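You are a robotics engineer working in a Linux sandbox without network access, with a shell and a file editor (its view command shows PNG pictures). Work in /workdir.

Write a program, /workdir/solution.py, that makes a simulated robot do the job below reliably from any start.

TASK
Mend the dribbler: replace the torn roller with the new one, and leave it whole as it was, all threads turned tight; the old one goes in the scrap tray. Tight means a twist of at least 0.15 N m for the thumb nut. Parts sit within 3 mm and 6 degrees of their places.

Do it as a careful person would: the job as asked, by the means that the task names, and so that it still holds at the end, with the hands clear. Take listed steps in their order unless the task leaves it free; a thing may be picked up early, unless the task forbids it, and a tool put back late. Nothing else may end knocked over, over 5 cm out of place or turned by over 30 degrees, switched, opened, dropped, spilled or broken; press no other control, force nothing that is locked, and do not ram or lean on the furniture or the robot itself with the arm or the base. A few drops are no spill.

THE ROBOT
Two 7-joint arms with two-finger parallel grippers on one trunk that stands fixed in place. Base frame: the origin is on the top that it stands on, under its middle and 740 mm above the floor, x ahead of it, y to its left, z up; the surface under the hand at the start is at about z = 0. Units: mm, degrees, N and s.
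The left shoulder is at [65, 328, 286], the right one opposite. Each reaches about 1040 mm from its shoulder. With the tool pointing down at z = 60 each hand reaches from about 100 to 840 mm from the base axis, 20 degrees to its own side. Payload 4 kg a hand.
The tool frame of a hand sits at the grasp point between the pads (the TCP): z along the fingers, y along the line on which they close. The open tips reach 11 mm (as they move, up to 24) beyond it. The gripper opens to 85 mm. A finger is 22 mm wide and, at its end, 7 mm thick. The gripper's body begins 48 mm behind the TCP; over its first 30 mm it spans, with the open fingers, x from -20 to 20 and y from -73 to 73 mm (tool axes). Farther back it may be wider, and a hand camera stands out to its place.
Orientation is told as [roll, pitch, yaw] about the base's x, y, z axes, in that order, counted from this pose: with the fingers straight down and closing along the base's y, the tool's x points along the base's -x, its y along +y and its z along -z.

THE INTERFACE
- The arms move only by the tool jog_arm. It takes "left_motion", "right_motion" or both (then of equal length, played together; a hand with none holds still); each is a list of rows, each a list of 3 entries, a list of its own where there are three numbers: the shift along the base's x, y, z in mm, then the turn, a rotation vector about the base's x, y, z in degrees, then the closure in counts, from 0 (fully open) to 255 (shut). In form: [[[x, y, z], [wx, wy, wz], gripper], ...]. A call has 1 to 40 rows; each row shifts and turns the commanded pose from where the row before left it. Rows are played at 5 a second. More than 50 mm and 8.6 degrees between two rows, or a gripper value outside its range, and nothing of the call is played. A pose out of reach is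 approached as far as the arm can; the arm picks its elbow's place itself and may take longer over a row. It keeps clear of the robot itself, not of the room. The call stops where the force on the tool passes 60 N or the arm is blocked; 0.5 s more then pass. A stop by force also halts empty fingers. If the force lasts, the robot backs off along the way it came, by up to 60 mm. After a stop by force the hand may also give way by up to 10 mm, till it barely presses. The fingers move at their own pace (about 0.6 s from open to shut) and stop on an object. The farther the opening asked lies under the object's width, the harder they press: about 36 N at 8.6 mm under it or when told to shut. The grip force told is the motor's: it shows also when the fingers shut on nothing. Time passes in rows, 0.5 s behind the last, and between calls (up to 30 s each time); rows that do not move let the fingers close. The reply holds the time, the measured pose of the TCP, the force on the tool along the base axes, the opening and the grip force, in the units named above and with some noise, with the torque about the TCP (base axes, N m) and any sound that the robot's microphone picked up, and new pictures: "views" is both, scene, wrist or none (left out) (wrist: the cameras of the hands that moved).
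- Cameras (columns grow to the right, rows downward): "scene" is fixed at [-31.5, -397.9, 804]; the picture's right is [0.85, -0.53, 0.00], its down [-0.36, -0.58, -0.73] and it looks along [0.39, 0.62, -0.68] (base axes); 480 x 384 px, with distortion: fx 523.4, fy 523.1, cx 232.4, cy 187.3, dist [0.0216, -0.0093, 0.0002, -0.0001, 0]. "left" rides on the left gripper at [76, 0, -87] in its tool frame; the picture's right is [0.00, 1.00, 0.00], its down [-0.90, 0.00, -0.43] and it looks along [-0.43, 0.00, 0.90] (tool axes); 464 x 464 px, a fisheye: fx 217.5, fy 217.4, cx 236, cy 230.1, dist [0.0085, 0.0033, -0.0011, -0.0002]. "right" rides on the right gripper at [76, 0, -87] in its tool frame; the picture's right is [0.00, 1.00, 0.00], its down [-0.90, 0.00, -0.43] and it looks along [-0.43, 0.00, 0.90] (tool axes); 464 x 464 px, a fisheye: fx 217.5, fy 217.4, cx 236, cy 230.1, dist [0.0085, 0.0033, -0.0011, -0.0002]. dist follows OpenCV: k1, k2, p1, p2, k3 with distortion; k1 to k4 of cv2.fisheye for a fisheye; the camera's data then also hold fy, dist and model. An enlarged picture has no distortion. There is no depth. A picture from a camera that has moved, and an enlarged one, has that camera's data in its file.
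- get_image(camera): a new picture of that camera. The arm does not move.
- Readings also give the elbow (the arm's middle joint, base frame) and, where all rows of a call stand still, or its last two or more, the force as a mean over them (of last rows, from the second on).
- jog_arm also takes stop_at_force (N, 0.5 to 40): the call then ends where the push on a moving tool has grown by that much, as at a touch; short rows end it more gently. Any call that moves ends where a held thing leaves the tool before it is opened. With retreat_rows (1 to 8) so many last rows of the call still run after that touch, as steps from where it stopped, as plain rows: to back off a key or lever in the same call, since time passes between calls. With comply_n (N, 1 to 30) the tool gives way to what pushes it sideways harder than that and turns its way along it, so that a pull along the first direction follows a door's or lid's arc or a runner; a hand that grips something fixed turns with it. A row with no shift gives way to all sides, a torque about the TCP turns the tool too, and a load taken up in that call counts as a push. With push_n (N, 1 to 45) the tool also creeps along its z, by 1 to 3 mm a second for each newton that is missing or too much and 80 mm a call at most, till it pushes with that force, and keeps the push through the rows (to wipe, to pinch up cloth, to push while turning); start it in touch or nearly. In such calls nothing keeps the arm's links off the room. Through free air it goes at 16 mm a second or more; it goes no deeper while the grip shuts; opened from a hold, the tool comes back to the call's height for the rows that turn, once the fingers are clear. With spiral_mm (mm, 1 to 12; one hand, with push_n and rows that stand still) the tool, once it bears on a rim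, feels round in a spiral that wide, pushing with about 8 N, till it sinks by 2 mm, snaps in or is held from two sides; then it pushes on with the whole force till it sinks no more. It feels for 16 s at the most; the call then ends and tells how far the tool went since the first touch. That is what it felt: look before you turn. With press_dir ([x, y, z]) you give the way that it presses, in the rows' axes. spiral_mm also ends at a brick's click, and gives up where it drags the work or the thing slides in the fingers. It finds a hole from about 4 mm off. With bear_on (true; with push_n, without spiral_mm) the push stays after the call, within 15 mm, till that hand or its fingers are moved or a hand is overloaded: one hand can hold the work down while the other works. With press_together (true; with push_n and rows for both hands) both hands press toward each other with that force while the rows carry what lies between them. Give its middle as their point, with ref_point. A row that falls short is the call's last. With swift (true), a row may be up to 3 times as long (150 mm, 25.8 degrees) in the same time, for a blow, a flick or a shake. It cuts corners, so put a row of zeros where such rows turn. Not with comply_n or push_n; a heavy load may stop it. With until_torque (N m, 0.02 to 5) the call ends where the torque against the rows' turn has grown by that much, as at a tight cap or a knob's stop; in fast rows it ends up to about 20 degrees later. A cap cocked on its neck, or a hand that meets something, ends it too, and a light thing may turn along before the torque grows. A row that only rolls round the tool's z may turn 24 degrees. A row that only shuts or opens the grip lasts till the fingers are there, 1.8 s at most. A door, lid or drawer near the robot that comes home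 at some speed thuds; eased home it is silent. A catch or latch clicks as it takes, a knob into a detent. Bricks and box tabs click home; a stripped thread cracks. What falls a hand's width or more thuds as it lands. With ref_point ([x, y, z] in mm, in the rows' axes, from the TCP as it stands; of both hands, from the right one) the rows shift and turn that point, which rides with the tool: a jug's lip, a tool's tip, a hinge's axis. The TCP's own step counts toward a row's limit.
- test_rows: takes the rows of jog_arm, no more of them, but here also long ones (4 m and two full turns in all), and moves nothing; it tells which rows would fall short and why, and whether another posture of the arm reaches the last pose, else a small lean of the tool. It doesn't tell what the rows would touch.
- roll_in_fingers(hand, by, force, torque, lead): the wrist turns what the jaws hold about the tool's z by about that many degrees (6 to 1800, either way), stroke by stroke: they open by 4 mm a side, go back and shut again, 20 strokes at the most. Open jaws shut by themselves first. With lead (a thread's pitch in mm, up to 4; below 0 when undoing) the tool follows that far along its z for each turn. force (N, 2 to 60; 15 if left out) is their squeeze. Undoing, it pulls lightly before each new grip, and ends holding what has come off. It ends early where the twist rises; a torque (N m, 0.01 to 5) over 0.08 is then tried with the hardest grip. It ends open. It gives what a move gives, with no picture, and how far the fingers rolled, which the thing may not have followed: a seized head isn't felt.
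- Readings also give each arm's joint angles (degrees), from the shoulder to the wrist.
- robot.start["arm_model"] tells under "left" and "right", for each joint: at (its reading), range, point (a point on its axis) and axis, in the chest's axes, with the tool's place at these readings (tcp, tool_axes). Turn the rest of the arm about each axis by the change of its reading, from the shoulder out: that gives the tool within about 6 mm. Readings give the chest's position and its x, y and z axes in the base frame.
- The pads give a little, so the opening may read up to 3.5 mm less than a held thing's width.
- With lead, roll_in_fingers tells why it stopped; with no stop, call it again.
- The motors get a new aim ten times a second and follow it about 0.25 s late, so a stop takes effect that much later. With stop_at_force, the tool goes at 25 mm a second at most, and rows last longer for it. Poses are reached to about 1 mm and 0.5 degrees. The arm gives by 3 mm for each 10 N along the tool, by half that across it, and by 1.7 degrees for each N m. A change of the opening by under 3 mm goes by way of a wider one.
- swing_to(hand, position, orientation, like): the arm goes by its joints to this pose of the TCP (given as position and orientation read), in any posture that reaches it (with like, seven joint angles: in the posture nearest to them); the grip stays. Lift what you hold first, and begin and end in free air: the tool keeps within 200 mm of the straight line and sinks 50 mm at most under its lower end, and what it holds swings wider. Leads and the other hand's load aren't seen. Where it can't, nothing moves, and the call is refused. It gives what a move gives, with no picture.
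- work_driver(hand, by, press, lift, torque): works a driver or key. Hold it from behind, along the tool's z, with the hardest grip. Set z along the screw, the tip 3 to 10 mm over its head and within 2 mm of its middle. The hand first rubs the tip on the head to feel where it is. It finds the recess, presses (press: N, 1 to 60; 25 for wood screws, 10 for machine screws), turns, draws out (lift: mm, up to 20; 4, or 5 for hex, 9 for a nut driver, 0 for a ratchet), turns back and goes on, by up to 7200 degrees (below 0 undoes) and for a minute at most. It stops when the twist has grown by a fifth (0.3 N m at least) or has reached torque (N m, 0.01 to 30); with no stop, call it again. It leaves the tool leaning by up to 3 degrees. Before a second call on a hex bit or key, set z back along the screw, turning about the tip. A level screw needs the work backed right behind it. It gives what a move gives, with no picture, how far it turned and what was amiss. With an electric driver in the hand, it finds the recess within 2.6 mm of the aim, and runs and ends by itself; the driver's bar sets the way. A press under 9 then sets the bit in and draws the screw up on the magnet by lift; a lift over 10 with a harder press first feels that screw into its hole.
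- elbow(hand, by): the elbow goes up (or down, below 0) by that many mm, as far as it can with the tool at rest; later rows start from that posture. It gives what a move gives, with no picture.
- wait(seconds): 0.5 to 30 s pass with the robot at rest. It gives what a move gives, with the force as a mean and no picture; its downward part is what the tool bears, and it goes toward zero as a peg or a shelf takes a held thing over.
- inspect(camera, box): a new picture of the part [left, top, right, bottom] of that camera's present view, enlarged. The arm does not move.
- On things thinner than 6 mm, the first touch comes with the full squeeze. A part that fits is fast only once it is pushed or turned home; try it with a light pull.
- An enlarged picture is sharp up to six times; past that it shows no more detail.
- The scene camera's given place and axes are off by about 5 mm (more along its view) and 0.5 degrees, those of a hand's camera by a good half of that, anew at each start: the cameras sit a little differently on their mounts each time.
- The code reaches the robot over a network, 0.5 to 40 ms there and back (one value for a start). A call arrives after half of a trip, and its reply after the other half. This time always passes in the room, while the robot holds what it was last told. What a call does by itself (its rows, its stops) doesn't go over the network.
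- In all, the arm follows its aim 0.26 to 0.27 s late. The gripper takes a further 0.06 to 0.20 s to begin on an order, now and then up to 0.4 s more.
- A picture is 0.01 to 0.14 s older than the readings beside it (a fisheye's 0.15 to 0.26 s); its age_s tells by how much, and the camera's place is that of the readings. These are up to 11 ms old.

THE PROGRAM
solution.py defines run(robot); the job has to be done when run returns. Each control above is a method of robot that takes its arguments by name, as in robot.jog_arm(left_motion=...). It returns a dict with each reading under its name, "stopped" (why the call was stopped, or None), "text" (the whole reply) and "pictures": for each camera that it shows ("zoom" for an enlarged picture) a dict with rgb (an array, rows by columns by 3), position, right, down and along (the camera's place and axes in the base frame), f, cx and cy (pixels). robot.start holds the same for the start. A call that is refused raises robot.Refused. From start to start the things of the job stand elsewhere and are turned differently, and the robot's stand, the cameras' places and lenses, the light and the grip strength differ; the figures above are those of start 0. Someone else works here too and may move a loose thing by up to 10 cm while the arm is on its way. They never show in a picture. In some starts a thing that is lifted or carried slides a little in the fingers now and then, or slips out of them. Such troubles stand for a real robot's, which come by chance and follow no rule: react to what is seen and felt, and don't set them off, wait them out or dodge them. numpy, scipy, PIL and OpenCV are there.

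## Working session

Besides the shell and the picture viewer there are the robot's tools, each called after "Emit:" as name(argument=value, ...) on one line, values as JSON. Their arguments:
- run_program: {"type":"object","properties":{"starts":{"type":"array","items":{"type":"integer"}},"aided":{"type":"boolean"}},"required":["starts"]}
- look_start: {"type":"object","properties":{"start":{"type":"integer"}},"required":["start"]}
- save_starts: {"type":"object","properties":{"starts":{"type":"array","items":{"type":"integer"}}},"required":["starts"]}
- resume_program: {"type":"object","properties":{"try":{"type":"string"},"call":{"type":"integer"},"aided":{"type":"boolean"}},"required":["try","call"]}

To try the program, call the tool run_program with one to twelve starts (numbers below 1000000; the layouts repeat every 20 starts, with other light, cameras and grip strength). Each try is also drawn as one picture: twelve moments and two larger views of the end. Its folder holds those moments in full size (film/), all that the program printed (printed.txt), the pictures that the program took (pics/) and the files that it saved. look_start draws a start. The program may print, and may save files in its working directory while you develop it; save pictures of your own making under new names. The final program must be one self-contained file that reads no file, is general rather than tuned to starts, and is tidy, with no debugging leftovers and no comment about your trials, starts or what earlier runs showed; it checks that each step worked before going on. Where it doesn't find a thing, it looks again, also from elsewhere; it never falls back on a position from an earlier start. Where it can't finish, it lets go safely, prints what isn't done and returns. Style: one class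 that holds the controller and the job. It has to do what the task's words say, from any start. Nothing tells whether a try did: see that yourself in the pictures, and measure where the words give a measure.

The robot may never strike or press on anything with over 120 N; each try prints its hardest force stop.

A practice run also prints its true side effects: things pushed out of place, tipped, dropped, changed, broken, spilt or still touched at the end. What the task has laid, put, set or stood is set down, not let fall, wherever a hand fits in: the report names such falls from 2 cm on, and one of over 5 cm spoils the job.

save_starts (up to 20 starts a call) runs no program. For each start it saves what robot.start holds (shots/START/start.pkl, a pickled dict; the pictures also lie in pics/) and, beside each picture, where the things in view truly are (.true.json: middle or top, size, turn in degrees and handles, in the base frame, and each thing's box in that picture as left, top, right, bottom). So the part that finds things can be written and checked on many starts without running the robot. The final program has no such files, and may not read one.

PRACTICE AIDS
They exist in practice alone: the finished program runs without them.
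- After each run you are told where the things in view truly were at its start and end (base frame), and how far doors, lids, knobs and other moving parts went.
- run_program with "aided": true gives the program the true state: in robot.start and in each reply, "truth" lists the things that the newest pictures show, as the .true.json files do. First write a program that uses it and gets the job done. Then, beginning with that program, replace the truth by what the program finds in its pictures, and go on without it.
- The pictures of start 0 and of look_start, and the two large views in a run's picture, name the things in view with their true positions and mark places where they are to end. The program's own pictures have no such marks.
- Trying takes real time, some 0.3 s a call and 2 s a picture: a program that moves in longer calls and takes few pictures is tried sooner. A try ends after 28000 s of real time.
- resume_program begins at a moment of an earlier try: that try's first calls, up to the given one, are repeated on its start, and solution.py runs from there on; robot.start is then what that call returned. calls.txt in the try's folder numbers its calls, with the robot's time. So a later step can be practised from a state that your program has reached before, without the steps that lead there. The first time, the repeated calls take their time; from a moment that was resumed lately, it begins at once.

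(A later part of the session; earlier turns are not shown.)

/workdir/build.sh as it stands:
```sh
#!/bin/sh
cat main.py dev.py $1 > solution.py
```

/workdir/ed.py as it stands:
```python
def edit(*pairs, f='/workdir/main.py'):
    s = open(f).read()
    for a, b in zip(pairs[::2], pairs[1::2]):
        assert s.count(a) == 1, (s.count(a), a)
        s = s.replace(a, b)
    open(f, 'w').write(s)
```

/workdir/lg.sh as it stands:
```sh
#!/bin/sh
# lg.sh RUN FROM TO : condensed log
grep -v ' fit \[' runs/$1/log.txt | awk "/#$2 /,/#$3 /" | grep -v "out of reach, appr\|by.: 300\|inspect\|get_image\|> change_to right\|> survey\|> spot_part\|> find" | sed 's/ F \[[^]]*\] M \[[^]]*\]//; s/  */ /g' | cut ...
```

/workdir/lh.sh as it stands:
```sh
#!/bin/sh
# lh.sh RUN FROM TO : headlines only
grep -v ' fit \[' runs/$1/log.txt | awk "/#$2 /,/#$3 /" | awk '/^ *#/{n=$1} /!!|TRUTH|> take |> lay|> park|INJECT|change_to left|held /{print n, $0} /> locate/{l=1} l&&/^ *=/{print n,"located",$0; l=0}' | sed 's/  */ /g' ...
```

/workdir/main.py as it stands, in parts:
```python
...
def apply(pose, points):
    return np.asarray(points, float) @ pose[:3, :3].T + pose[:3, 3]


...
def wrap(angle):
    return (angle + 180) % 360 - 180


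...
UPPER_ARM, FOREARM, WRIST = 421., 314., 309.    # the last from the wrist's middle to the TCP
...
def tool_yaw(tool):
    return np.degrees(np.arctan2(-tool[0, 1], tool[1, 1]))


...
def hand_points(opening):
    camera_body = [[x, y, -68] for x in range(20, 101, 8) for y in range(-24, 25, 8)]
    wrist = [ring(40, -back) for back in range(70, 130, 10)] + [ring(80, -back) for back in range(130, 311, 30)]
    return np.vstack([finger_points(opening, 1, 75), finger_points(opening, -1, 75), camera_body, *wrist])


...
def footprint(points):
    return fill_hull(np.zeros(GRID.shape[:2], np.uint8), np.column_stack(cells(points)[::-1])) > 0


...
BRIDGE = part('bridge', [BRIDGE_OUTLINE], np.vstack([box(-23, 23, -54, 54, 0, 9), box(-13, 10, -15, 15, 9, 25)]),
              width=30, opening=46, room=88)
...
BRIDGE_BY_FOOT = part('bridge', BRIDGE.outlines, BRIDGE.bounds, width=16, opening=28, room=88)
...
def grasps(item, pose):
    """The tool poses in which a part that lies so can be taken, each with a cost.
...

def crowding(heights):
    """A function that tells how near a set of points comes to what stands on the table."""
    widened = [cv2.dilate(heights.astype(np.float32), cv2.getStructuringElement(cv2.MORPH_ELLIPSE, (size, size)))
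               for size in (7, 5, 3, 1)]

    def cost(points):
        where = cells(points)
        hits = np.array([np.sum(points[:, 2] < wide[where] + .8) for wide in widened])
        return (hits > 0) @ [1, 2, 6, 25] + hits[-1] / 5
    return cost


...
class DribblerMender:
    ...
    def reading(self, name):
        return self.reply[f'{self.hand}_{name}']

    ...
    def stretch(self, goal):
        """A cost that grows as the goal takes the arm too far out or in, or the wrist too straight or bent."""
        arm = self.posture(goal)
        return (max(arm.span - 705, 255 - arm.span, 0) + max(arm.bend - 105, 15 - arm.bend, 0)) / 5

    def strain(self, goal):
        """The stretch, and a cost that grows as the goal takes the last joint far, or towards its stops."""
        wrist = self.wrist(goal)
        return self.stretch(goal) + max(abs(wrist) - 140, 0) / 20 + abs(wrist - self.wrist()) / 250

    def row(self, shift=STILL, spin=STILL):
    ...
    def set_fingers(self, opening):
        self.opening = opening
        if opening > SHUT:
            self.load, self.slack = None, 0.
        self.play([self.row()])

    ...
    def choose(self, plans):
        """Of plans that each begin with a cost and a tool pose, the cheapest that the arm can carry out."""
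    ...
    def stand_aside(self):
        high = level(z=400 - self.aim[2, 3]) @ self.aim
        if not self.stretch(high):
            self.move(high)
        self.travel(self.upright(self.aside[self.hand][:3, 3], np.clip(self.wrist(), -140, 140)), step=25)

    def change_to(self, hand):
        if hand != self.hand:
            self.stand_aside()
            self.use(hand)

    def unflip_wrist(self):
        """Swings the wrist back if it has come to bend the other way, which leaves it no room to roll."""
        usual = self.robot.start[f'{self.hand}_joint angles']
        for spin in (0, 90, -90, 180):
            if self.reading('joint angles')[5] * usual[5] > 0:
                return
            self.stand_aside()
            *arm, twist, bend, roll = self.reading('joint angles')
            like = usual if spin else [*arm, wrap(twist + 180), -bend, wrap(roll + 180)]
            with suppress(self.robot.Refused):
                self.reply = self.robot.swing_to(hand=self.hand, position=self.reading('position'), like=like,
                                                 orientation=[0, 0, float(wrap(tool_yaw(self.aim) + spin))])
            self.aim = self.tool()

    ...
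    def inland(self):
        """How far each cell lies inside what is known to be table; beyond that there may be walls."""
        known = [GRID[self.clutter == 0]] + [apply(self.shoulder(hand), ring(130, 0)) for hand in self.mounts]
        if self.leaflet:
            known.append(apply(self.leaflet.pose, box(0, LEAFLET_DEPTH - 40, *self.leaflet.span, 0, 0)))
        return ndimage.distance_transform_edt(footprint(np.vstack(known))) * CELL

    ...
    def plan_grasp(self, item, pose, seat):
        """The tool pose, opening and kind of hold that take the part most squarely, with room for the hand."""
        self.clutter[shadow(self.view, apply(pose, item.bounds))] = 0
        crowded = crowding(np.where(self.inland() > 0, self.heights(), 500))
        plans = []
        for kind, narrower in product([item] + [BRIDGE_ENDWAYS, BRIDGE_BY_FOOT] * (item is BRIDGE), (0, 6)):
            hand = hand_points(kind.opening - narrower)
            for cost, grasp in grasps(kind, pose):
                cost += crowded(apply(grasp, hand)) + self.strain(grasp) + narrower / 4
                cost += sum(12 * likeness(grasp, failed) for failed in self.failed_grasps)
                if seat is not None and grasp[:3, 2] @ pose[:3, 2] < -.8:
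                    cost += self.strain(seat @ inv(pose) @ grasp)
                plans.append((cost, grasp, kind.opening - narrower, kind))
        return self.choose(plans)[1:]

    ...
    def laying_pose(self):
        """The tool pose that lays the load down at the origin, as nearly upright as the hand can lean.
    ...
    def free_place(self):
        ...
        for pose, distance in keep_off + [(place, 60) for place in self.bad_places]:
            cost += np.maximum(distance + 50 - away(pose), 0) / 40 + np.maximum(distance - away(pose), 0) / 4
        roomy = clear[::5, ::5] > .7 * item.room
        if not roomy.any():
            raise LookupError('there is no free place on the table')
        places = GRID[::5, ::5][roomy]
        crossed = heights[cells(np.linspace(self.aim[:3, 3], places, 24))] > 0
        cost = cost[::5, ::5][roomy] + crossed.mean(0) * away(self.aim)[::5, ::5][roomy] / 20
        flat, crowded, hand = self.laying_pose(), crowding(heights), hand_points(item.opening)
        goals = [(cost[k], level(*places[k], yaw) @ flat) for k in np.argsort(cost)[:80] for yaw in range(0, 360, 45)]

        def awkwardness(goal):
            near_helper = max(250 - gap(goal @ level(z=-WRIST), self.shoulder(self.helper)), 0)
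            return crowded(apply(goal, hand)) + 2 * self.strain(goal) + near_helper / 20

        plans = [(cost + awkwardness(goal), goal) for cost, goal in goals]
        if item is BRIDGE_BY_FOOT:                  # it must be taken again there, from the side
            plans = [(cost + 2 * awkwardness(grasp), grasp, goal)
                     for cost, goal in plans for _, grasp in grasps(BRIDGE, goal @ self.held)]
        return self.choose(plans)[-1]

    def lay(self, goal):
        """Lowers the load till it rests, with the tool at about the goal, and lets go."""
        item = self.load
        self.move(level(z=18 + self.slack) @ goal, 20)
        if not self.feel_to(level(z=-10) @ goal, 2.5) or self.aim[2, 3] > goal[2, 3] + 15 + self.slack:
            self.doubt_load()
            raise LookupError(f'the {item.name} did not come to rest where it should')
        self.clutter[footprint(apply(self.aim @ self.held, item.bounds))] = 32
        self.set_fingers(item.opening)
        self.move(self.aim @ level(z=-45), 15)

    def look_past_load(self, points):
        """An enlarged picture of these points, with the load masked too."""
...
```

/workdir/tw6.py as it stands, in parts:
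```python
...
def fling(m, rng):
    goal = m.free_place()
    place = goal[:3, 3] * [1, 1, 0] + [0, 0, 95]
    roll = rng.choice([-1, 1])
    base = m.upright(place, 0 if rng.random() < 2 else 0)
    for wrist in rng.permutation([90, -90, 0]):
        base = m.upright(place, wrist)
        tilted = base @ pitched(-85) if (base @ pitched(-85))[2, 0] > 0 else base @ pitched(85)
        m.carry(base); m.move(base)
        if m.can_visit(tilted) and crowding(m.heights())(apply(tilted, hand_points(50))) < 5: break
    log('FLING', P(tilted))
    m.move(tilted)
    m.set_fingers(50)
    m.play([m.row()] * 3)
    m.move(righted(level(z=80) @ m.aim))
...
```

Emit:
run_program(starts=[17,12,7,9], aided=true)

```text
start 17: the program ran to its end; ended at 890 s after 578 calls; force stops 0; side effects: none; picture: runs/032_start17/film.png
truly, at the start (base frame, mm): new roller middle [395.0, 148.0, 9.0], turned -101.0 degrees; bearing bridge middle [310.0, 50.0, 58.0], turned -90.0 degrees; thumb nut middle [322.0, 96.0, 62.0], turned -90.0 degrees; thumb nut middle [322.0, 4.0, 62.0], turned -90.0 degrees; scrap top [395.0, -185.0, 4.0], turned -90.0 degrees; leaflet middle [543.0, 123.0, 133.0], turned -91.0 degrees; scrap tray middle [395.0, -185.0, 15.0], turned -90.0 degrees; roller rest middle [250.0, -140.0, 6.0], turned -90.0 degrees
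truly, at the end (base frame, mm): new roller middle [395.0, 148.0, 9.0], turned -101.0 degrees; bearing bridge middle [159.0, 100.0, 13.0], turned -58.0 degrees; thumb nut middle [330.0, 190.0, 7.0], turned 157.0 degrees; thumb nut middle [201.0, 0.0, 7.0], turned -83.0 degrees; torn roller middle [299.0, 50.0, 40.0], turned -90.0 degrees; scrap top [395.0, -185.0, 4.0], turned -90.0 degrees; roller rest middle [250.0, -140.0, 6.0], turned -90.0 degrees; leaflet middle [543.0, 123.0, 133.0], turned -91.0 degrees; scrap tray middle [395.0, -185.0, 15.0], turned -90.0 degrees
[362 t=603] OK calls 231 362 tries 2
[482 t=778] OK calls 406 482 tries 1
[526 t=838] (harness the hand did not get to [159.  93.  95.] )
[576 t=889] FAILED calls 526 576 the step failed every time

start 12: the program ran to its end; ended at 849 s after 582 calls; force stops 0; side effects: none; picture: runs/032_start12/film.png
truly, at the start (base frame, mm): new roller middle [493.0, -121.0, 9.0], turned 166.0 degrees; bearing bridge middle [361.0, -134.0, 58.0], turned -45.0 degrees; thumb nut middle [337.0, -93.0, 62.0], turned -45.0 degrees; thumb nut middle [402.0, -158.0, 62.0], turned -45.0 degrees; torn roller middle [353.0, -142.0, 40.0], turned -45.0 degrees; scrap top [587.0, -240.0, 4.0], turned -45.0 degrees; leaflet middle [468.0, 117.0, 133.0], turned -44.0 degrees; roller rest middle [453.0, -311.0, 6.0], turned -45.0 degrees; scrap tray middle [587.0, -240.0, 15.0], turned -45.0 degrees
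truly, at the end (base frame, mm): new roller middle [493.0, -121.0, 9.0], turned 166.0 degrees; bearing bridge middle [354.0, -426.0, 16.0], turned 132.0 degrees; thumb nut middle [241.0, -61.0, 7.0], turned -34.0 degrees; thumb nut middle [460.0, -210.0, 7.0], turned -167.0 degrees; torn roller middle [353.0, -142.0, 40.0], turned -45.0 degrees; scrap top [587.0, -240.0, 4.0], turned -45.0 degrees; roller rest middle [453.0, -311.0, 6.0], turned -45.0 degrees; scrap tray middle [587.0, -240.0, 15.0], turned -45.0 degrees; leaflet middle [468.0, 117.0, 133.0], turned -44.0 degrees
[218 t=403] OK calls 199 218 tries 1
[580 t=846] FAILED calls 256 580

start 7: the program ran to its end; ended at 785 s after 502 calls; force stops 0; side effects: none; picture: runs/032_start7/film.png
truly, at the start (base frame, mm): new roller middle [204.0, -78.0, 9.0], turned 53.0 degrees; bearing bridge middle [360.0, 100.0, 58.0], turned -90.0 degrees; thumb nut middle [372.0, 146.0, 62.0], turned -90.0 degrees; thumb nut middle [372.0, 54.0, 62.0], turned -90.0 degrees; torn roller middle [349.0, 100.0, 40.0], turned -90.0 degrees; scrap top [445.0, -135.0, 4.0], turned -90.0 degrees; scrap tray middle [445.0, -135.0, 15.0], turned -90.0 degrees; leaflet middle [580.0, 276.0, 133.0], turned -80.0 degrees; roller rest middle [300.0, -90.0, 6.0], turned -90.0 degrees
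truly, at the end (base frame, mm): new roller middle [204.0, -78.0, 9.0], turned 53.0 degrees; bearing bridge middle [190.0, 40.0, 13.0], turned -160.0 degrees; thumb nut middle [251.0, 130.0, 7.0], turned -79.0 degrees; thumb nut middle [459.0, 0.0, 7.0], turned -84.0 degrees; torn roller middle [349.0, 100.0, 40.0], turned -90.0 degrees; scrap top [445.0, -135.0, 4.0], turned -90.0 degrees; roller rest middle [300.0, -90.0, 6.0], turned -90.0 degrees; scrap tray middle [445.0, -135.0, 15.0], turned -90.0 degrees
[298 t=517] OK calls 200 298 tries 2
[351 t=587] OK calls 333 351 tries 1
[433 t=699] OK calls 386 433 tries 1
[492 t=772] OK calls 474 492 tries 1

start 9: the program ran to its end; ended at 642 s after 354 calls; force stops 0; side effects: none; picture: runs/032_start9/film.png
truly, at the start (base frame, mm): new roller middle [207.0, 133.0, 9.0], turned 114.0 degrees; bearing bridge middle [360.0, 100.0, 58.0], turned -90.0 degrees; thumb nut middle [372.0, 146.0, 62.0], turned -90.0 degrees; thumb nut middle [372.0, 54.0, 62.0], turned -90.0 degrees; scrap top [445.0, -135.0, 4.0], turned -90.0 degrees; scrap tray middle [445.0, -135.0, 15.0], turned -90.0 degrees; leaflet middle [535.0, 278.0, 133.0], turned -91.0 degrees; roller rest middle [300.0, -90.0, 6.0], turned -90.0 degrees
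truly, at the end (base frame, mm): new roller middle [207.0, 133.0, 9.0], turned 114.0 degrees; bearing bridge middle [122.0, 135.0, 16.0], turned -112.0 degrees; thumb nut middle [260.0, 160.0, 7.0], turned -79.0 degrees; thumb nut middle [251.0, 41.0, 7.0], turned -84.0 degrees; torn roller middle [349.0, 100.0, 40.0], turned -90.0 degrees; scrap top [445.0, -135.0, 4.0], turned -90.0 degrees; roller rest middle [300.0, -90.0, 6.0], turned -90.0 degrees
[257 t=448] OK calls 194 257 tries 2
[342 t=613] FAILED calls 295 342 the bridge cannot be put down
```

```bash
cd /workdir; ./lg.sh 032_start17 515 560 260 | head -70; ./lg.sh 032_start9 310 345 260
```

```text
 #515 819 2r [159.0, 92.3, 95.7] [0.0, 0.0, 167.0] w 30.0 j7 -59.7 ez 620 
 #516 test_rows right hand would fall short: row 7 (row 7: the arm would meet the robot's body; short by 8.0 mm and 0.0 degrees; another posture of the arm reaches th
 > carry [158.95 93.07 95. ] [ 0. 0. -13.12]
 #517 824 26r [158.3, 92.9, 85.6] [-0.1, 0.0, -13.2] w 30.0 j7 81.5 ez 635 
 #518 826 2r [158.2, 92.5, 95.3] [-0.1, 0.0, -13.2] w 30.0 j7 81.6 ez 639 
 #519 test_rows every row is in reach
 > carry [158.95 93.07 95. ] [ 0. 0. -103.12]
 #520 829 15r [158.0, 93.0, 86.1] [-0.1, 0.1, -102.9] w 30.0 j7 12.3 ez 633 
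 #521 830 2r [158.7, 92.8, 95.5] [-0.1, 0.1, -103.3] w 30.0 j7 11.6 ez 641 
 #522 test_rows right hand would fall short: row 3, 4, 5, 6, 7, 8 (row 3: joint 4 at its end (1 is at the shoulder); short by 1.0 mm and 8.0 degrees; another posture 
 FLING [158.95 93.07 95. ] [ -0. 85. -103.12]
 #523 832 12r [158.9, 92.4, 95.3] [-0.1, 40.2, -103.1] w 30.0 j7 26.9 ez 630 
 #524 834 7r [158.8, 93.2, 95.6] [-0.3, 40.6, -103.3] w 30.0 j7 40.5 ez 606 
 #525 834 7r [158.8, 93.3, 96.2] [-0.2, 40.5, -103.3] w 30.0 j7 40.5 ez 607 
 #526 838 7r [159.2, 93.2, 95.2] [-0.1, 0.1, -103.0] w 30.0 j7 145.4 ez 607 
 !! (harness the hand did not get to [159. 93. 95.] )
 > park
 > free_place
 #527 test_rows every row is in reach
 = [169.75 106.05 37.47] [ -0.02 -29.82 -148.12]
 > carry [169.75 106.05 37.47] [ -0.02 -29.82 -148.12]
 #528 842 10r [169.8, 105.6, 75.8] [0.2, -29.9, -148.3] w 30.0 j7 125.1 ez 490 
 #529 843 2r [169.7, 105.6, 75.8] [0.2, -29.8, -148.2] w 30.0 j7 125.1 ez 490 
 > lay [169.75 106.05 37.47] [ -0.02 -29.82 -148.12]
 #531 844 3r [170.1, 105.6, 55.2] [0.2, -29.8, -148.2] w 30.0 j7 123.0 ez 470 
 #532 846 12r {'stop_at_force': 3.0} [169.6, 106.1, 39.5] [0.1, -29.9, -148.1] w 30.0 j7 123.0 ez 457 stopped in row 9 (right hand): the force on the tool changed by as much as was asked; the commanded pose now l
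 #533 847 1r [169.6, 106.1, 39.4] [0.1, -29.9, -148.1] w 45.5 j7 123.0 ez 457 
 #534 848 4r [188.0, 118.4, 78.8] [0.1, -29.8, -148.1] w 45.5 j7 124.2 ez 472 
 > fetch bridge [309.98 50.05 46. ] [0. 0. 0.03] [309.98 50.05 46. ] [0. 0. 0.03]
 #535 850 3r [188.1, 117.1, 116.1] [0.1, -29.8, -148.1] w 45.5 j7 123.4 ez 492 
 #537 854 20r [279.3, 51.6, 237.3] [0.0, -12.6, -64.5] w 85.2 j7 175.5 ez 453 
 #538 855 10r [278.9, 50.3, 236.8] [0.5, -12.7, -64.1] w 85.2 j7 175.4 ez 454 
 #539 856 10r [278.3, 49.9, 238.1] [0.5, -12.3, -64.1] w 85.2 j7 175.5 ez 456 
 #540 858 13r [278.1, 48.6, 237.2] [0.5, -12.3, -64.1] w 85.2 j7 175.3 ez 455 
 !! Trying again: the hand did not get to [350. 0. 330.].
 > stand_aside
 #541 859 6r [276.4, 48.5, 247.5] [0.5, -12.3, -64.1] w 85.2 j7 175.6 ez 462 
 #542 859 9r [274.6, 47.5, 256.2] [1.0, -12.2, -64.7] w 85.2 j7 175.0 ez 468 
 #543 860 9r [273.3, 46.5, 264.3] [1.0, -12.2, -64.7] w 85.2 j7 175.3 ez 475 
 #544 861 3r [273.3, 46.6, 264.8] [1.0, -11.8, -64.7] w 85.2 j7 175.3 ez 473 
 !! Trying again: the hand did not get to [278. 49. 400.].
 > stand_aside
 #545 862 5r [272.8, 46.0, 269.7] [1.5, -11.8, -65.3] w 85.2 j7 175.1 ez 482 
 #546 862 8r [270.4, 45.2, 277.6] [1.5, -11.7, -65.3] w 85.2 j7 175.2 ez 487 
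 #547 863 8r [268.7, 44.2, 284.7] [2.0, -11.2, -65.9] w 85.2 j7 175.0 ez 499 
 #548 864 3r [268.7, 44.6, 286.0] [2.0, -11.2, -65.9] w 85.2 j7 175.1 ez 499 
 !! Trying again: the hand did not get to [273. 47. 400.].
 > stand_aside
 #549 864 5r [267.6, 44.2, 290.2] [2.0, -11.2, -65.9] w 85.2 j7 175.2 ez 500 
 #550 865 7r [265.2, 43.0, 298.4] [2.3, -11.1, -66.3] w 85.2 j7 174.9 ez 506 
 #551 866 7r [265.5, 42.8, 301.4] [2.3, -11.1, -66.3] w 85.2 j7 175.6 ez 513 
 #552 867 3r [264.4, 42.4, 303.3] [2.3, -11.1, -66.3] w 85.2 j7 175.6 ez 510 
 !! Trying again: the hand did not get to [269. 45. 400.].
 > stand_aside
 #553 867 4r [263.7, 41.8, 307.3] [2.8, -10.6, -66.9] w 85.2 j7 175.0 ez 519 
 #554 868 6r [262.6, 41.5, 311.7] [2.8, -10.6, -66.9] w 85.2 j7 175.2 ez 520 
 #555 869 6r [261.2, 41.2, 315.1] [2.8, -10.6, -67.4] w 85.2 j7 174.8 ez 520 
 #556 870 2r [264.2, 41.7, 302.7] [2.5, -11.0, -66.2] w 85.2 j7 175.6 ez 515 
 !! Trying again: the hand did not get to [264. 42. 400.].
 > stand_aside
 #557 871 4r [264.2, 41.7, 302.9] [2.6, -10.9, -66.2] w 85.2 j7 175.6 ez 515 
 #558 871 6r [263.3, 41.5, 307.3] [2.6, -10.9, -66.2] w 85.2 j7 175.7 ez 518 
 #559 872 6r [261.8, 40.6, 311.5] [3.1, -10.9, -66.8] w 85.2 j7 175.1 ez 519 
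 #560 874 2r [264.0, 41.8, 301.9] [2.3, -10.9, -66.6] w 85.2 j7 175.4 ez 516 
 > take bridge [191.24 -21.05 26.13] [ 0.09 0.57 159.66] [207.07 22.17 44.66] [ -0.09 -0.57 -20.34]
 #311 511 9r {'stop_at_force': 4} [206.4, 22.3, 44.4] [0.0, -0.5, -20.4] w 28.0 j7 74.4 ez 629 
 #312 512 1r [206.4, 22.3, 44.6] [0.0, -0.5, -20.4] w 16.0 j7 74.4 ez 629 
 #313 513 5r {'stop_at_force': 15} [206.7, 21.8, 69.3] [0.1, -0.5, -20.4] w 16.0 j7 75.7 ez 643 
 > park
 > free_place
 #314 test_rows every row is in reach
 = [161.24 -58.45 36.11] [ -0.14 50.07 159.66]
 > carry [161.24 -58.45 36.11] [ -0.14 50.07 159.66]
 #315 524 34r [161.2, -57.6, 85.3] [-0.2, 30.8, 159.7] w 16.0 j7 -95.0 ez 586 
 #316 525 4r [161.1, -57.7, 85.2] [-0.2, 30.7, 159.7] w 16.0 j7 -94.9 ez 587 
 #317 526 4r [161.1, -57.7, 85.2] [-0.2, 30.7, 159.7] w 16.0 j7 -94.9 ez 587 
 #318 533 32r [205.5, 20.8, 69.7] [0.1, -0.4, -20.7] w 16.0 j7 74.1 ez 640 
 > free_place
 #319 test_rows every row is in reach
 = [161.19 -58.41 36.11] [ -0.14 50.07 159.59]
 > carry [161.19 -58.41 36.11] [ -0.14 50.07 159.59]
 #320 542 33r [160.5, -58.9, 85.3] [0.2, 30.5, 159.8] w 16.0 j7 -96.4 ez 587 
 #321 543 4r [160.4, -58.9, 86.0] [-0.2, 30.8, 159.7] w 16.0 j7 -96.8 ez 591 
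 #322 544 4r [160.4, -59.0, 86.0] [-0.2, 30.8, 159.6] w 16.0 j7 -96.8 ez 591 
 #323 551 31r [206.6, 21.6, 68.4] [0.1, -0.4, -20.6] w 16.0 j7 74.0 ez 641 
 > free_place
 #324 test_rows every row is in reach
 = [131.17 1.61 36.11] [ -0.14 50.07 159.55]
 > carry [131.17 1.61 36.11] [ -0.14 50.07 159.55]
 #325 562 33r [130.6, 1.3, 85.2] [0.2, 29.1, 160.1] w 16.0 j7 -130.5 ez 624 
 #326 563 4r [130.5, 1.2, 85.1] [0.0, 29.3, 159.7] w 16.0 j7 -131.0 ez 625 
 #327 564 4r [130.8, 1.3, 85.3] [0.0, 29.1, 159.8] w 16.0 j7 -130.8 ez 626 
 #328 571 31r [206.0, 21.6, 69.0] [0.0, -0.4, -20.5] w 15.5 j7 49.3 ez 607 
 > free_place
 #329 test_rows every row is in reach
 = [131.16 11.61 36.11] [ -0.14 50.07 159.54]
 > carry [131.16 11.61 36.11] [ -0.14 50.07 159.54]
 #330 584 33r [130.6, 12.9, 84.9] [-0.5, 50.1, 159.3] w 15.5 j7 -170.9 ez 550 
 #331 585 2r [130.6, 12.9, 84.9] [-0.4, 50.0, 159.3] w 15.5 j7 -170.8 ez 550 
 > lay [131.16 11.61 36.11] [ -0.14 50.07 159.54]
 #333 586 3r [130.5, 12.9, 53.9] [-0.4, 50.0, 159.3] w 15.5 j7 -173.3 ez 532 
 #334 589 12r {'stop_at_force': 3.0} [130.6, 12.8, 41.1] [-0.8, 50.0, 159.0] w 15.5 j7 -175.0 ez 520 
 > free_place
 #335 test_rows every row is in reach
 = [111.16 41.61 36.11] [ -0.14 50.07 159.54]
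 > carry [111.16 41.61 36.11] [ -0.14 50.07 159.54]
 #336 599 29r [109.8, 43.5, 184.6] [-0.3, 50.2, 159.5] w 15.5 j7 -158.5 ez 599 
 #337 600 2r [111.0, 40.7, 169.7] [-0.3, 50.1, 159.6] w 15.5 j7 -160.6 ez 590 
 #338 601 2r [111.0, 40.8, 169.9] [-0.3, 50.1, 159.5] w 15.5 j7 -160.5 ez 590 
 > lay [111.16 41.61 36.11] [ -0.14 50.07 159.54]
 #340 602 3r [111.5, 40.9, 138.7] [-0.2, 50.1, 159.6] w 15.5 j7 -163.1 ez 572 
 #341 611 40r {'stop_at_force': 3.0} [111.4, 41.4, 57.0] [-0.2, 50.1, 159.1] w 15.5 j7 -169.4 ez 522 
 #342 613 6r {'stop_at_force': 3.0} [111.4, 41.4, 56.9] [-0.2, 50.1, 159.1] w 15.5 j7 -169.4 ez 522 
 !! FAILED calls 295 342 the bridge cannot be put down
 TRUTH bearing bridge [153.0, 75.0, 32.0] -112.0 130
 > let_go
 > park
 > free_place
 #343 test_rows every row is in reach
 = [ 81.16 101.61 36.11] [ -0.14 50.07 159.54]
 > carry [ 81.16 101.61 36.11] [ -0.14 50.07 159.54]
 #344 624 30r [81.4, 101.6, 201.5] [0.1, 49.9, 159.7] w 15.5 j7 -152.1 ez 572 
 #345 625 3r [80.7, 101.6, 170.1] [-0.3, 50.1, 159.4] w 15.5 j7 -154.8 ez 557 
```

```bash
cd /workdir && ./lh.sh 032_start12 256 400 140 | grep -v "> park\|located"; ./lg.sh 032_start12 272 330 260 | grep "test_rows\|^ *= \|> plan\|> free"
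```

```text
#267 TRUTH bearing bridge [338.0, -447.0, 13.0] 131.0 180
#272 > take bridge [ 337.72 -446.78 25.6 ] [ 0.36 0.35 -138.7 ] [ 367.91 -481.32 44.49] [-0.36 -0.35 41.3 ]
#279 > lay [ 410.78 -455.5 35.65] [ 0.22 49.84 41.3 ]
#294 TRUTH bearing bridge [363.0, -437.0, 16.0] 131.0 130
#299 > take bridge [ 369.44 -430.99 24.82] [ 0.5 -49.42 -139.54] [ 401.34 -464.03 50.74] [-0.33 -0.58 40.84]
#306 > lay [ 393.17 -452.18 49.22] [ 0.09 -0.02 40.84]
#321 TRUTH bearing bridge [354.0, -426.0, 16.0] 131.0 130
#326 > take bridge [ 360.22 -420.28 24.75] [ 0.3 -49.48 -139.38] [ 392.18 -453.34 50.57] [-0.19 -0.52 40.85]
#333 > lay [ 392.5 -452.62 50.47] [-0.15 0.12 40.85]
#348 TRUTH bearing bridge [353.0, -425.0, 16.0] 131.0 130
#353 > take bridge [ 360.19 -419.05 24.68] [ 0.59 -49.45 -139.5 ] [ 392.14 -452. 50.65] [-0.38 -0.55 40.95]
#360 > lay [ 392.63 -452.71 49.19] [ 0.2 0.05 40.95]
#364 !! Trying again: the bridge cannot be taken squarely.
#375 TRUTH bearing bridge [353.0, -426.0, 16.0] 131.0 130
#380 > take bridge [ 360.13 -420.24 24.6 ] [ 0.52 -49.48 -139.4 ] [ 392.13 -453.17 50.53] [-0.34 -0.52 40.99]
#387 > lay [ 392.7 -452.51 50.31] [-0.03 0.02 40.99]
 > free_place
 #276 test_rows every row is in reach
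 = [ 410.78 -455.5 35.65] [ 0.22 49.84 41.3 ]
 = [ 368.65 -442.94 0. ] [ 0. 0. -139.27]
 = [ 368.65 -442.94 0. ] [ 0. 0. -139.27]
 > plan_grasp bridge [ 368.65 -442.94 0. ] [ 0. 0. -139.27] [ 360.68 -134.13 46. ] [ 0. 0. 44.99]
 #287 test_rows every row is in reach
 = [ 368.65 -442.94 35. ] [ 0. 0. 40.73] 46 bridge
 > plan_grasp bridge [ 368.65 -442.94 0. ] [ 0. 0. -139.27] [ 360.68 -134.13 46. ] [ 0. 0. 44.99]
 #288 test_rows every row is in reach
 = [ 368.65 -442.94 35. ] [ 0. 0. 40.73] 46 bridge
 = [ 369.44 -430.99 24.82] [ 0.5 -49.42 -139.54]
 > plan_grasp bridge [ 369.44 -430.99 24.82] [ 0.5 -49.42 -139.54] [ 360.68 -134.13 46. ] [ 0. 0. 44.99]
 #295 test_rows every row is in reach
 = [ 401.34 -464.03 50.74] [-0.33 -0.58 40.84] 28 bridge
 > free_place
 #303 test_rows every row is in reach
 = [ 393.17 -452.18 49.22] [ 0.09 -0.02 40.84]
 = [ 359.48 -431.89 0. ] [ 0. 0. -138.81]
 = [ 359.48 -431.89 0. ] [ 0. 0. -138.81]
 > plan_grasp bridge [ 359.48 -431.89 0. ] [ 0. 0. -138.81] [ 360.68 -134.13 46. ] [ 0. 0. 44.99]
 #314 test_rows every row is in reach
 = [ 359.48 -431.89 35. ] [ 0. 0. 41.19] 46 bridge
 > plan_grasp bridge [ 359.48 -431.89 0. ] [ 0. 0. -138.81] [ 360.68 -134.13 46. ] [ 0. 0. 44.99]
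 #315 test_rows every row is in reach
 = [ 359.48 -431.89 35. ] [ 0. 0. 41.19] 46 bridge
 = [ 360.22 -420.28 24.75] [ 0.3 -49.48 -139.38]
 > plan_grasp bridge [ 360.22 -420.28 24.75] [ 0.3 -49.48 -139.38] [ 360.68 -134.13 46. ] [ 0. 0. 44.99]
 #322 test_rows every row is in reach
 = [ 392.18 -453.34 50.57] [-0.19 -0.52 40.85] 28 bridge
 > free_place
 #330 test_rows every row is in reach
```

```bash
cd /workdir && cat > e27.py <<'EOF'
from ed import edit
edit(
'''        plans = [(cost + awkwardness(goal), goal) for cost, goal in goals]
        if item is BRIDGE_BY_FOOT:                  # it must be taken again there, from the side
            plans = [(cost + 2 * awkwardness(grasp), grasp, goal)
                     for cost, goal in plans for _, grasp in grasps(BRIDGE, goal @ self.held)]
        return self.choose(plans)[-1]
''', '''        if item is BRIDGE_BY_FOOT:                  # it must be taken again there, from the side
            goals = [(cost + min(awkwardness(grasp) for _, grasp in grasps(BRIDGE, goal @ self.held)), goal)
                     for cost, goal in goals]
        return self.choose([(cost + awkwardness(goal), goal) for cost, goal in goals])[1]
''',
'''        flat, crowded, hand = self.laying_pose(), crowding(heights), hand_points(item.opening)
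''', '''        flat, crowded, hand = self.laying_pose(), crowding(heights, self.inland()), hand_points(item.opening)
''',
'''        crowded = crowding(np.where(self.inland() > 0, self.heights(), 500))
''', '''        crowded = crowding(self.heights(), self.inland())
''',
'''def crowding(heights):
    """A function that tells how near a set of points comes to what stands on the table."""
    widened = [cv2.dilate(heights.astype(np.float32), cv2.getStructuringElement(cv2.MORPH_ELLIPSE, (size, size)))
               for size in (7, 5, 3, 1)]
''', '''def crowding(heights, inland):
    """A function that tells how near a set of points comes to what stands on the table, or may stand beyond it."""
    heights = np.where(inland > 0, heights, 500).astype(np.float32)
    widened = [cv2.dilate(heights, cv2.getStructuringElement(cv2.MORPH_ELLIPSE, (size, size))) for size in (7, 5, 3, 1)]
''',
'''        """The stretch, and a cost that grows as the goal takes the last joint far, or towards its stops."""
        wrist = self.wrist(goal)
        return self.stretch(goal) + max(abs(wrist) - 140, 0) / 20 + abs(wrist - self.wrist()) / 250
''', '''        """The stretch, and costs for taking the last joint far or towards its stops, and the wrist near the chest."""
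        wrist, near_chest = self.wrist(goal), max(160 - apply(goal, [0, 0, -WRIST])[0], 0)
        return self.stretch(goal) + max(abs(wrist) - 140, 0) / 20 + abs(wrist - self.wrist()) / 250 + near_chest / 10
''',
'''        self.clutter[footprint(apply(self.aim @ self.held, item.bounds))] = 32
        self.set_fingers(item.opening)
''', '''        self.clutter[footprint(apply(self.aim @ self.held, item.bounds))] = 32
        if item is BRIDGE_BY_FOOT:
            self.bad_places.append(self.aim @ self.held)
        self.set_fingers(item.opening)
''',
'''            self.stand_aside()
            *arm, twist, bend, roll''', '''            with suppress(LookupError):
                self.stand_aside()
            if self.aim[2, 3] < 230:
                raise LookupError('the arm has no room to turn its wrist back')
            *arm, twist, bend, roll''',
'''                self.reply = self.robot.swing_to(hand=self.hand, position=self.reading('position'), like=like,
                                                 orientation=[0, 0, float(wrap(tool_yaw(self.aim) + spin))])
''', '''                self.reply = self.robot.swing_to(hand=self.hand, position=self.aside[self.hand][:3, 3].tolist(),
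                                                 orientation=[0, 0, float(wrap(tool_yaw(self.aim) + spin))], like=like)
''')
edit("crowding(m.heights())", "crowding(m.heights(), m.inland())", f='tw6.py')
EOF
python3 e27.py; ./build.sh tw6.py; python3 -c "import solution"; rm -f log.txt
```

```text
(no output)
```

Emit:
run_program(starts=[17,12,9,2], aided=true)

```text
start 17: the program ran to its end; ended at 972 s after 605 calls; force stops 0; side effects: none; picture: runs/033_start17/film.png
truly, at the start (base frame, mm): new roller middle [395.0, 148.0, 9.0], turned -101.0 degrees; bearing bridge middle [310.0, 50.0, 58.0], turned -90.0 degrees; thumb nut middle [322.0, 96.0, 62.0], turned -90.0 degrees; thumb nut middle [322.0, 4.0, 62.0], turned -90.0 degrees; scrap top [395.0, -185.0, 4.0], turned -90.0 degrees; leaflet middle [543.0, 123.0, 133.0], turned -91.0 degrees; scrap tray middle [395.0, -185.0, 15.0], turned -90.0 degrees; roller rest middle [250.0, -140.0, 6.0], turned -90.0 degrees
truly, at the end (base frame, mm): new roller middle [395.0, 148.0, 9.0], turned -101.0 degrees; bearing bridge middle [161.0, 11.0, 13.0], turned -109.0 degrees; thumb nut middle [331.0, 189.0, 7.0], turned 156.0 degrees; thumb nut middle [321.0, -71.0, 7.0], turned -128.0 degrees; torn roller middle [299.0, 50.0, 40.0], turned -90.0 degrees; scrap top [395.0, -185.0, 4.0], turned -90.0 degrees; roller rest middle [250.0, -140.0, 6.0], turned -90.0 degrees; scrap tray middle [395.0, -185.0, 15.0], turned -90.0 degrees; leaflet middle [543.0, 123.0, 133.0], turned -91.0 degrees
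[304 t=527] OK calls 199 304 tries 1
[345 t=583] (harness the hand did not get to [220. 185.  95.] )
[372 t=619] OK calls 345 372 tries 1
[523 t=859] OK calls 413 523 tries 1
[567 t=921] (harness the hand did not get to [171.   7.  95.] )
[595 t=960] OK calls 567 595 tries 1

start 12: the program ran to its end; ended at 826 s after 533 calls; force stops 0; side effects: none; picture: runs/033_start12/film.png
truly, at the start (base frame, mm): new roller middle [493.0, -121.0, 9.0], turned 166.0 degrees; bearing bridge middle [361.0, -134.0, 58.0], turned -45.0 degrees; thumb nut middle [337.0, -93.0, 62.0], turned -45.0 degrees; thumb nut middle [402.0, -158.0, 62.0], turned -45.0 degrees; torn roller middle [353.0, -142.0, 40.0], turned -45.0 degrees; scrap top [587.0, -240.0, 4.0], turned -45.0 degrees; leaflet middle [468.0, 117.0, 133.0], turned -44.0 degrees; roller rest middle [453.0, -311.0, 6.0], turned -45.0 degrees; scrap tray middle [587.0, -240.0, 15.0], turned -45.0 degrees
truly, at the end (base frame, mm): new roller middle [493.0, -121.0, 9.0], turned 166.0 degrees; bearing bridge middle [410.0, -460.0, 13.0], turned 116.0 degrees; thumb nut middle [240.0, -60.0, 7.0], turned -34.0 degrees; thumb nut middle [460.0, -211.0, 7.0], turned -168.0 degrees; torn roller middle [353.0, -142.0, 40.0], turned -45.0 degrees; scrap top [587.0, -240.0, 4.0], turned -45.0 degrees; roller rest middle [453.0, -311.0, 6.0], turned -45.0 degrees; scrap tray middle [587.0, -240.0, 15.0], turned -45.0 degrees; leaflet middle [468.0, 117.0, 133.0], turned -44.0 degrees
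[205 t=379] (harness the hand did not get to [ 359. -419.   95.] )
[232 t=412] OK calls 205 232 tries 1
[348 t=573] OK calls 274 348 tries 1
[436 t=699] OK calls 389 436 tries 1
[523 t=814] OK calls 477 523 tries 1

start 9: the program ran to its end; ended at 964 s after 602 calls; force stops 0; side effects: none; picture: runs/033_start9/film.png
truly, at the start (base frame, mm): new roller middle [207.0, 133.0, 9.0], turned 114.0 degrees; bearing bridge middle [360.0, 100.0, 58.0], turned -90.0 degrees; thumb nut middle [372.0, 146.0, 62.0], turned -90.0 degrees; thumb nut middle [372.0, 54.0, 62.0], turned -90.0 degrees; scrap top [445.0, -135.0, 4.0], turned -90.0 degrees; scrap tray middle [445.0, -135.0, 15.0], turned -90.0 degrees; leaflet middle [535.0, 278.0, 133.0], turned -91.0 degrees; roller rest middle [300.0, -90.0, 6.0], turned -90.0 degrees
truly, at the end (base frame, mm): new roller middle [207.0, 133.0, 9.0], turned 114.0 degrees; bearing bridge middle [599.0, -140.0, 13.0], turned -136.0 degrees; thumb nut middle [260.0, 160.0, 7.0], turned -78.0 degrees; thumb nut middle [251.0, 40.0, 7.0], turned -83.0 degrees; torn roller middle [349.0, 100.0, 40.0], turned -90.0 degrees; scrap top [445.0, -135.0, 4.0], turned -90.0 degrees; scrap tray middle [445.0, -135.0, 15.0], turned -90.0 degrees; roller rest middle [300.0, -90.0, 6.0], turned -90.0 degrees; leaflet middle [535.0, 278.0, 133.0], turned -91.0 degrees
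[262 t=457] OK calls 216 262 tries 1
[368 t=614] OK calls 300 368 tries 2
[460 t=747] OK calls 408 460 tries 1
[592 t=951] OK calls 505 592 tries 1

start 2: the program ran to its end; ended at 839 s after 529 calls; force stops 0; side effects: none; picture: runs/033_start2/film.png
truly, at the start (base frame, mm): new roller middle [382.0, 10.0, 9.0], turned 153.0 degrees; bearing bridge middle [325.0, -99.0, 58.0], turned -45.0 degrees; thumb nut middle [301.0, -58.0, 62.0], turned -45.0 degrees; thumb nut middle [366.0, -123.0, 62.0], turned -45.0 degrees; torn roller middle [318.0, -107.0, 40.0], turned -45.0 degrees; scrap top [552.0, -205.0, 4.0], turned -45.0 degrees; leaflet middle [424.0, 151.0, 133.0], turned -51.0 degrees; roller rest middle [417.0, -276.0, 6.0], turned -45.0 degrees; scrap tray middle [552.0, -205.0, 15.0], turned -45.0 degrees
truly, at the end (base frame, mm): new roller middle [382.0, 10.0, 9.0], turned 153.0 degrees; bearing bridge middle [411.0, -431.0, 13.0], turned 166.0 degrees; thumb nut middle [179.0, -60.0, 7.0], turned -175.0 degrees; thumb nut middle [430.0, -80.0, 7.0], turned -160.0 degrees; scrap top [552.0, -205.0, 4.0], turned -45.0 degrees; roller rest middle [417.0, -275.0, 6.0], turned -45.0 degrees; scrap tray middle [552.0, -205.0, 15.0], turned -45.0 degrees; leaflet middle [424.0, 151.0, 133.0], turned -51.0 degrees
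[237 t=447] OK calls 219 237 tries 1
[349 t=592] OK calls 275 349 tries 1
[461 t=748] OK calls 387 461 tries 1
[519 t=826] OK calls 499 519 tries 1
```

```bash
cd /workdir && cp main.py main_v6.py; ./build.sh tw5.py; python3 -c "import solution"; rm -f log.txt; tail -1 tw5.py
```

```text
SEED, COUNTS = 2, (3, 7, 0, 0)
```

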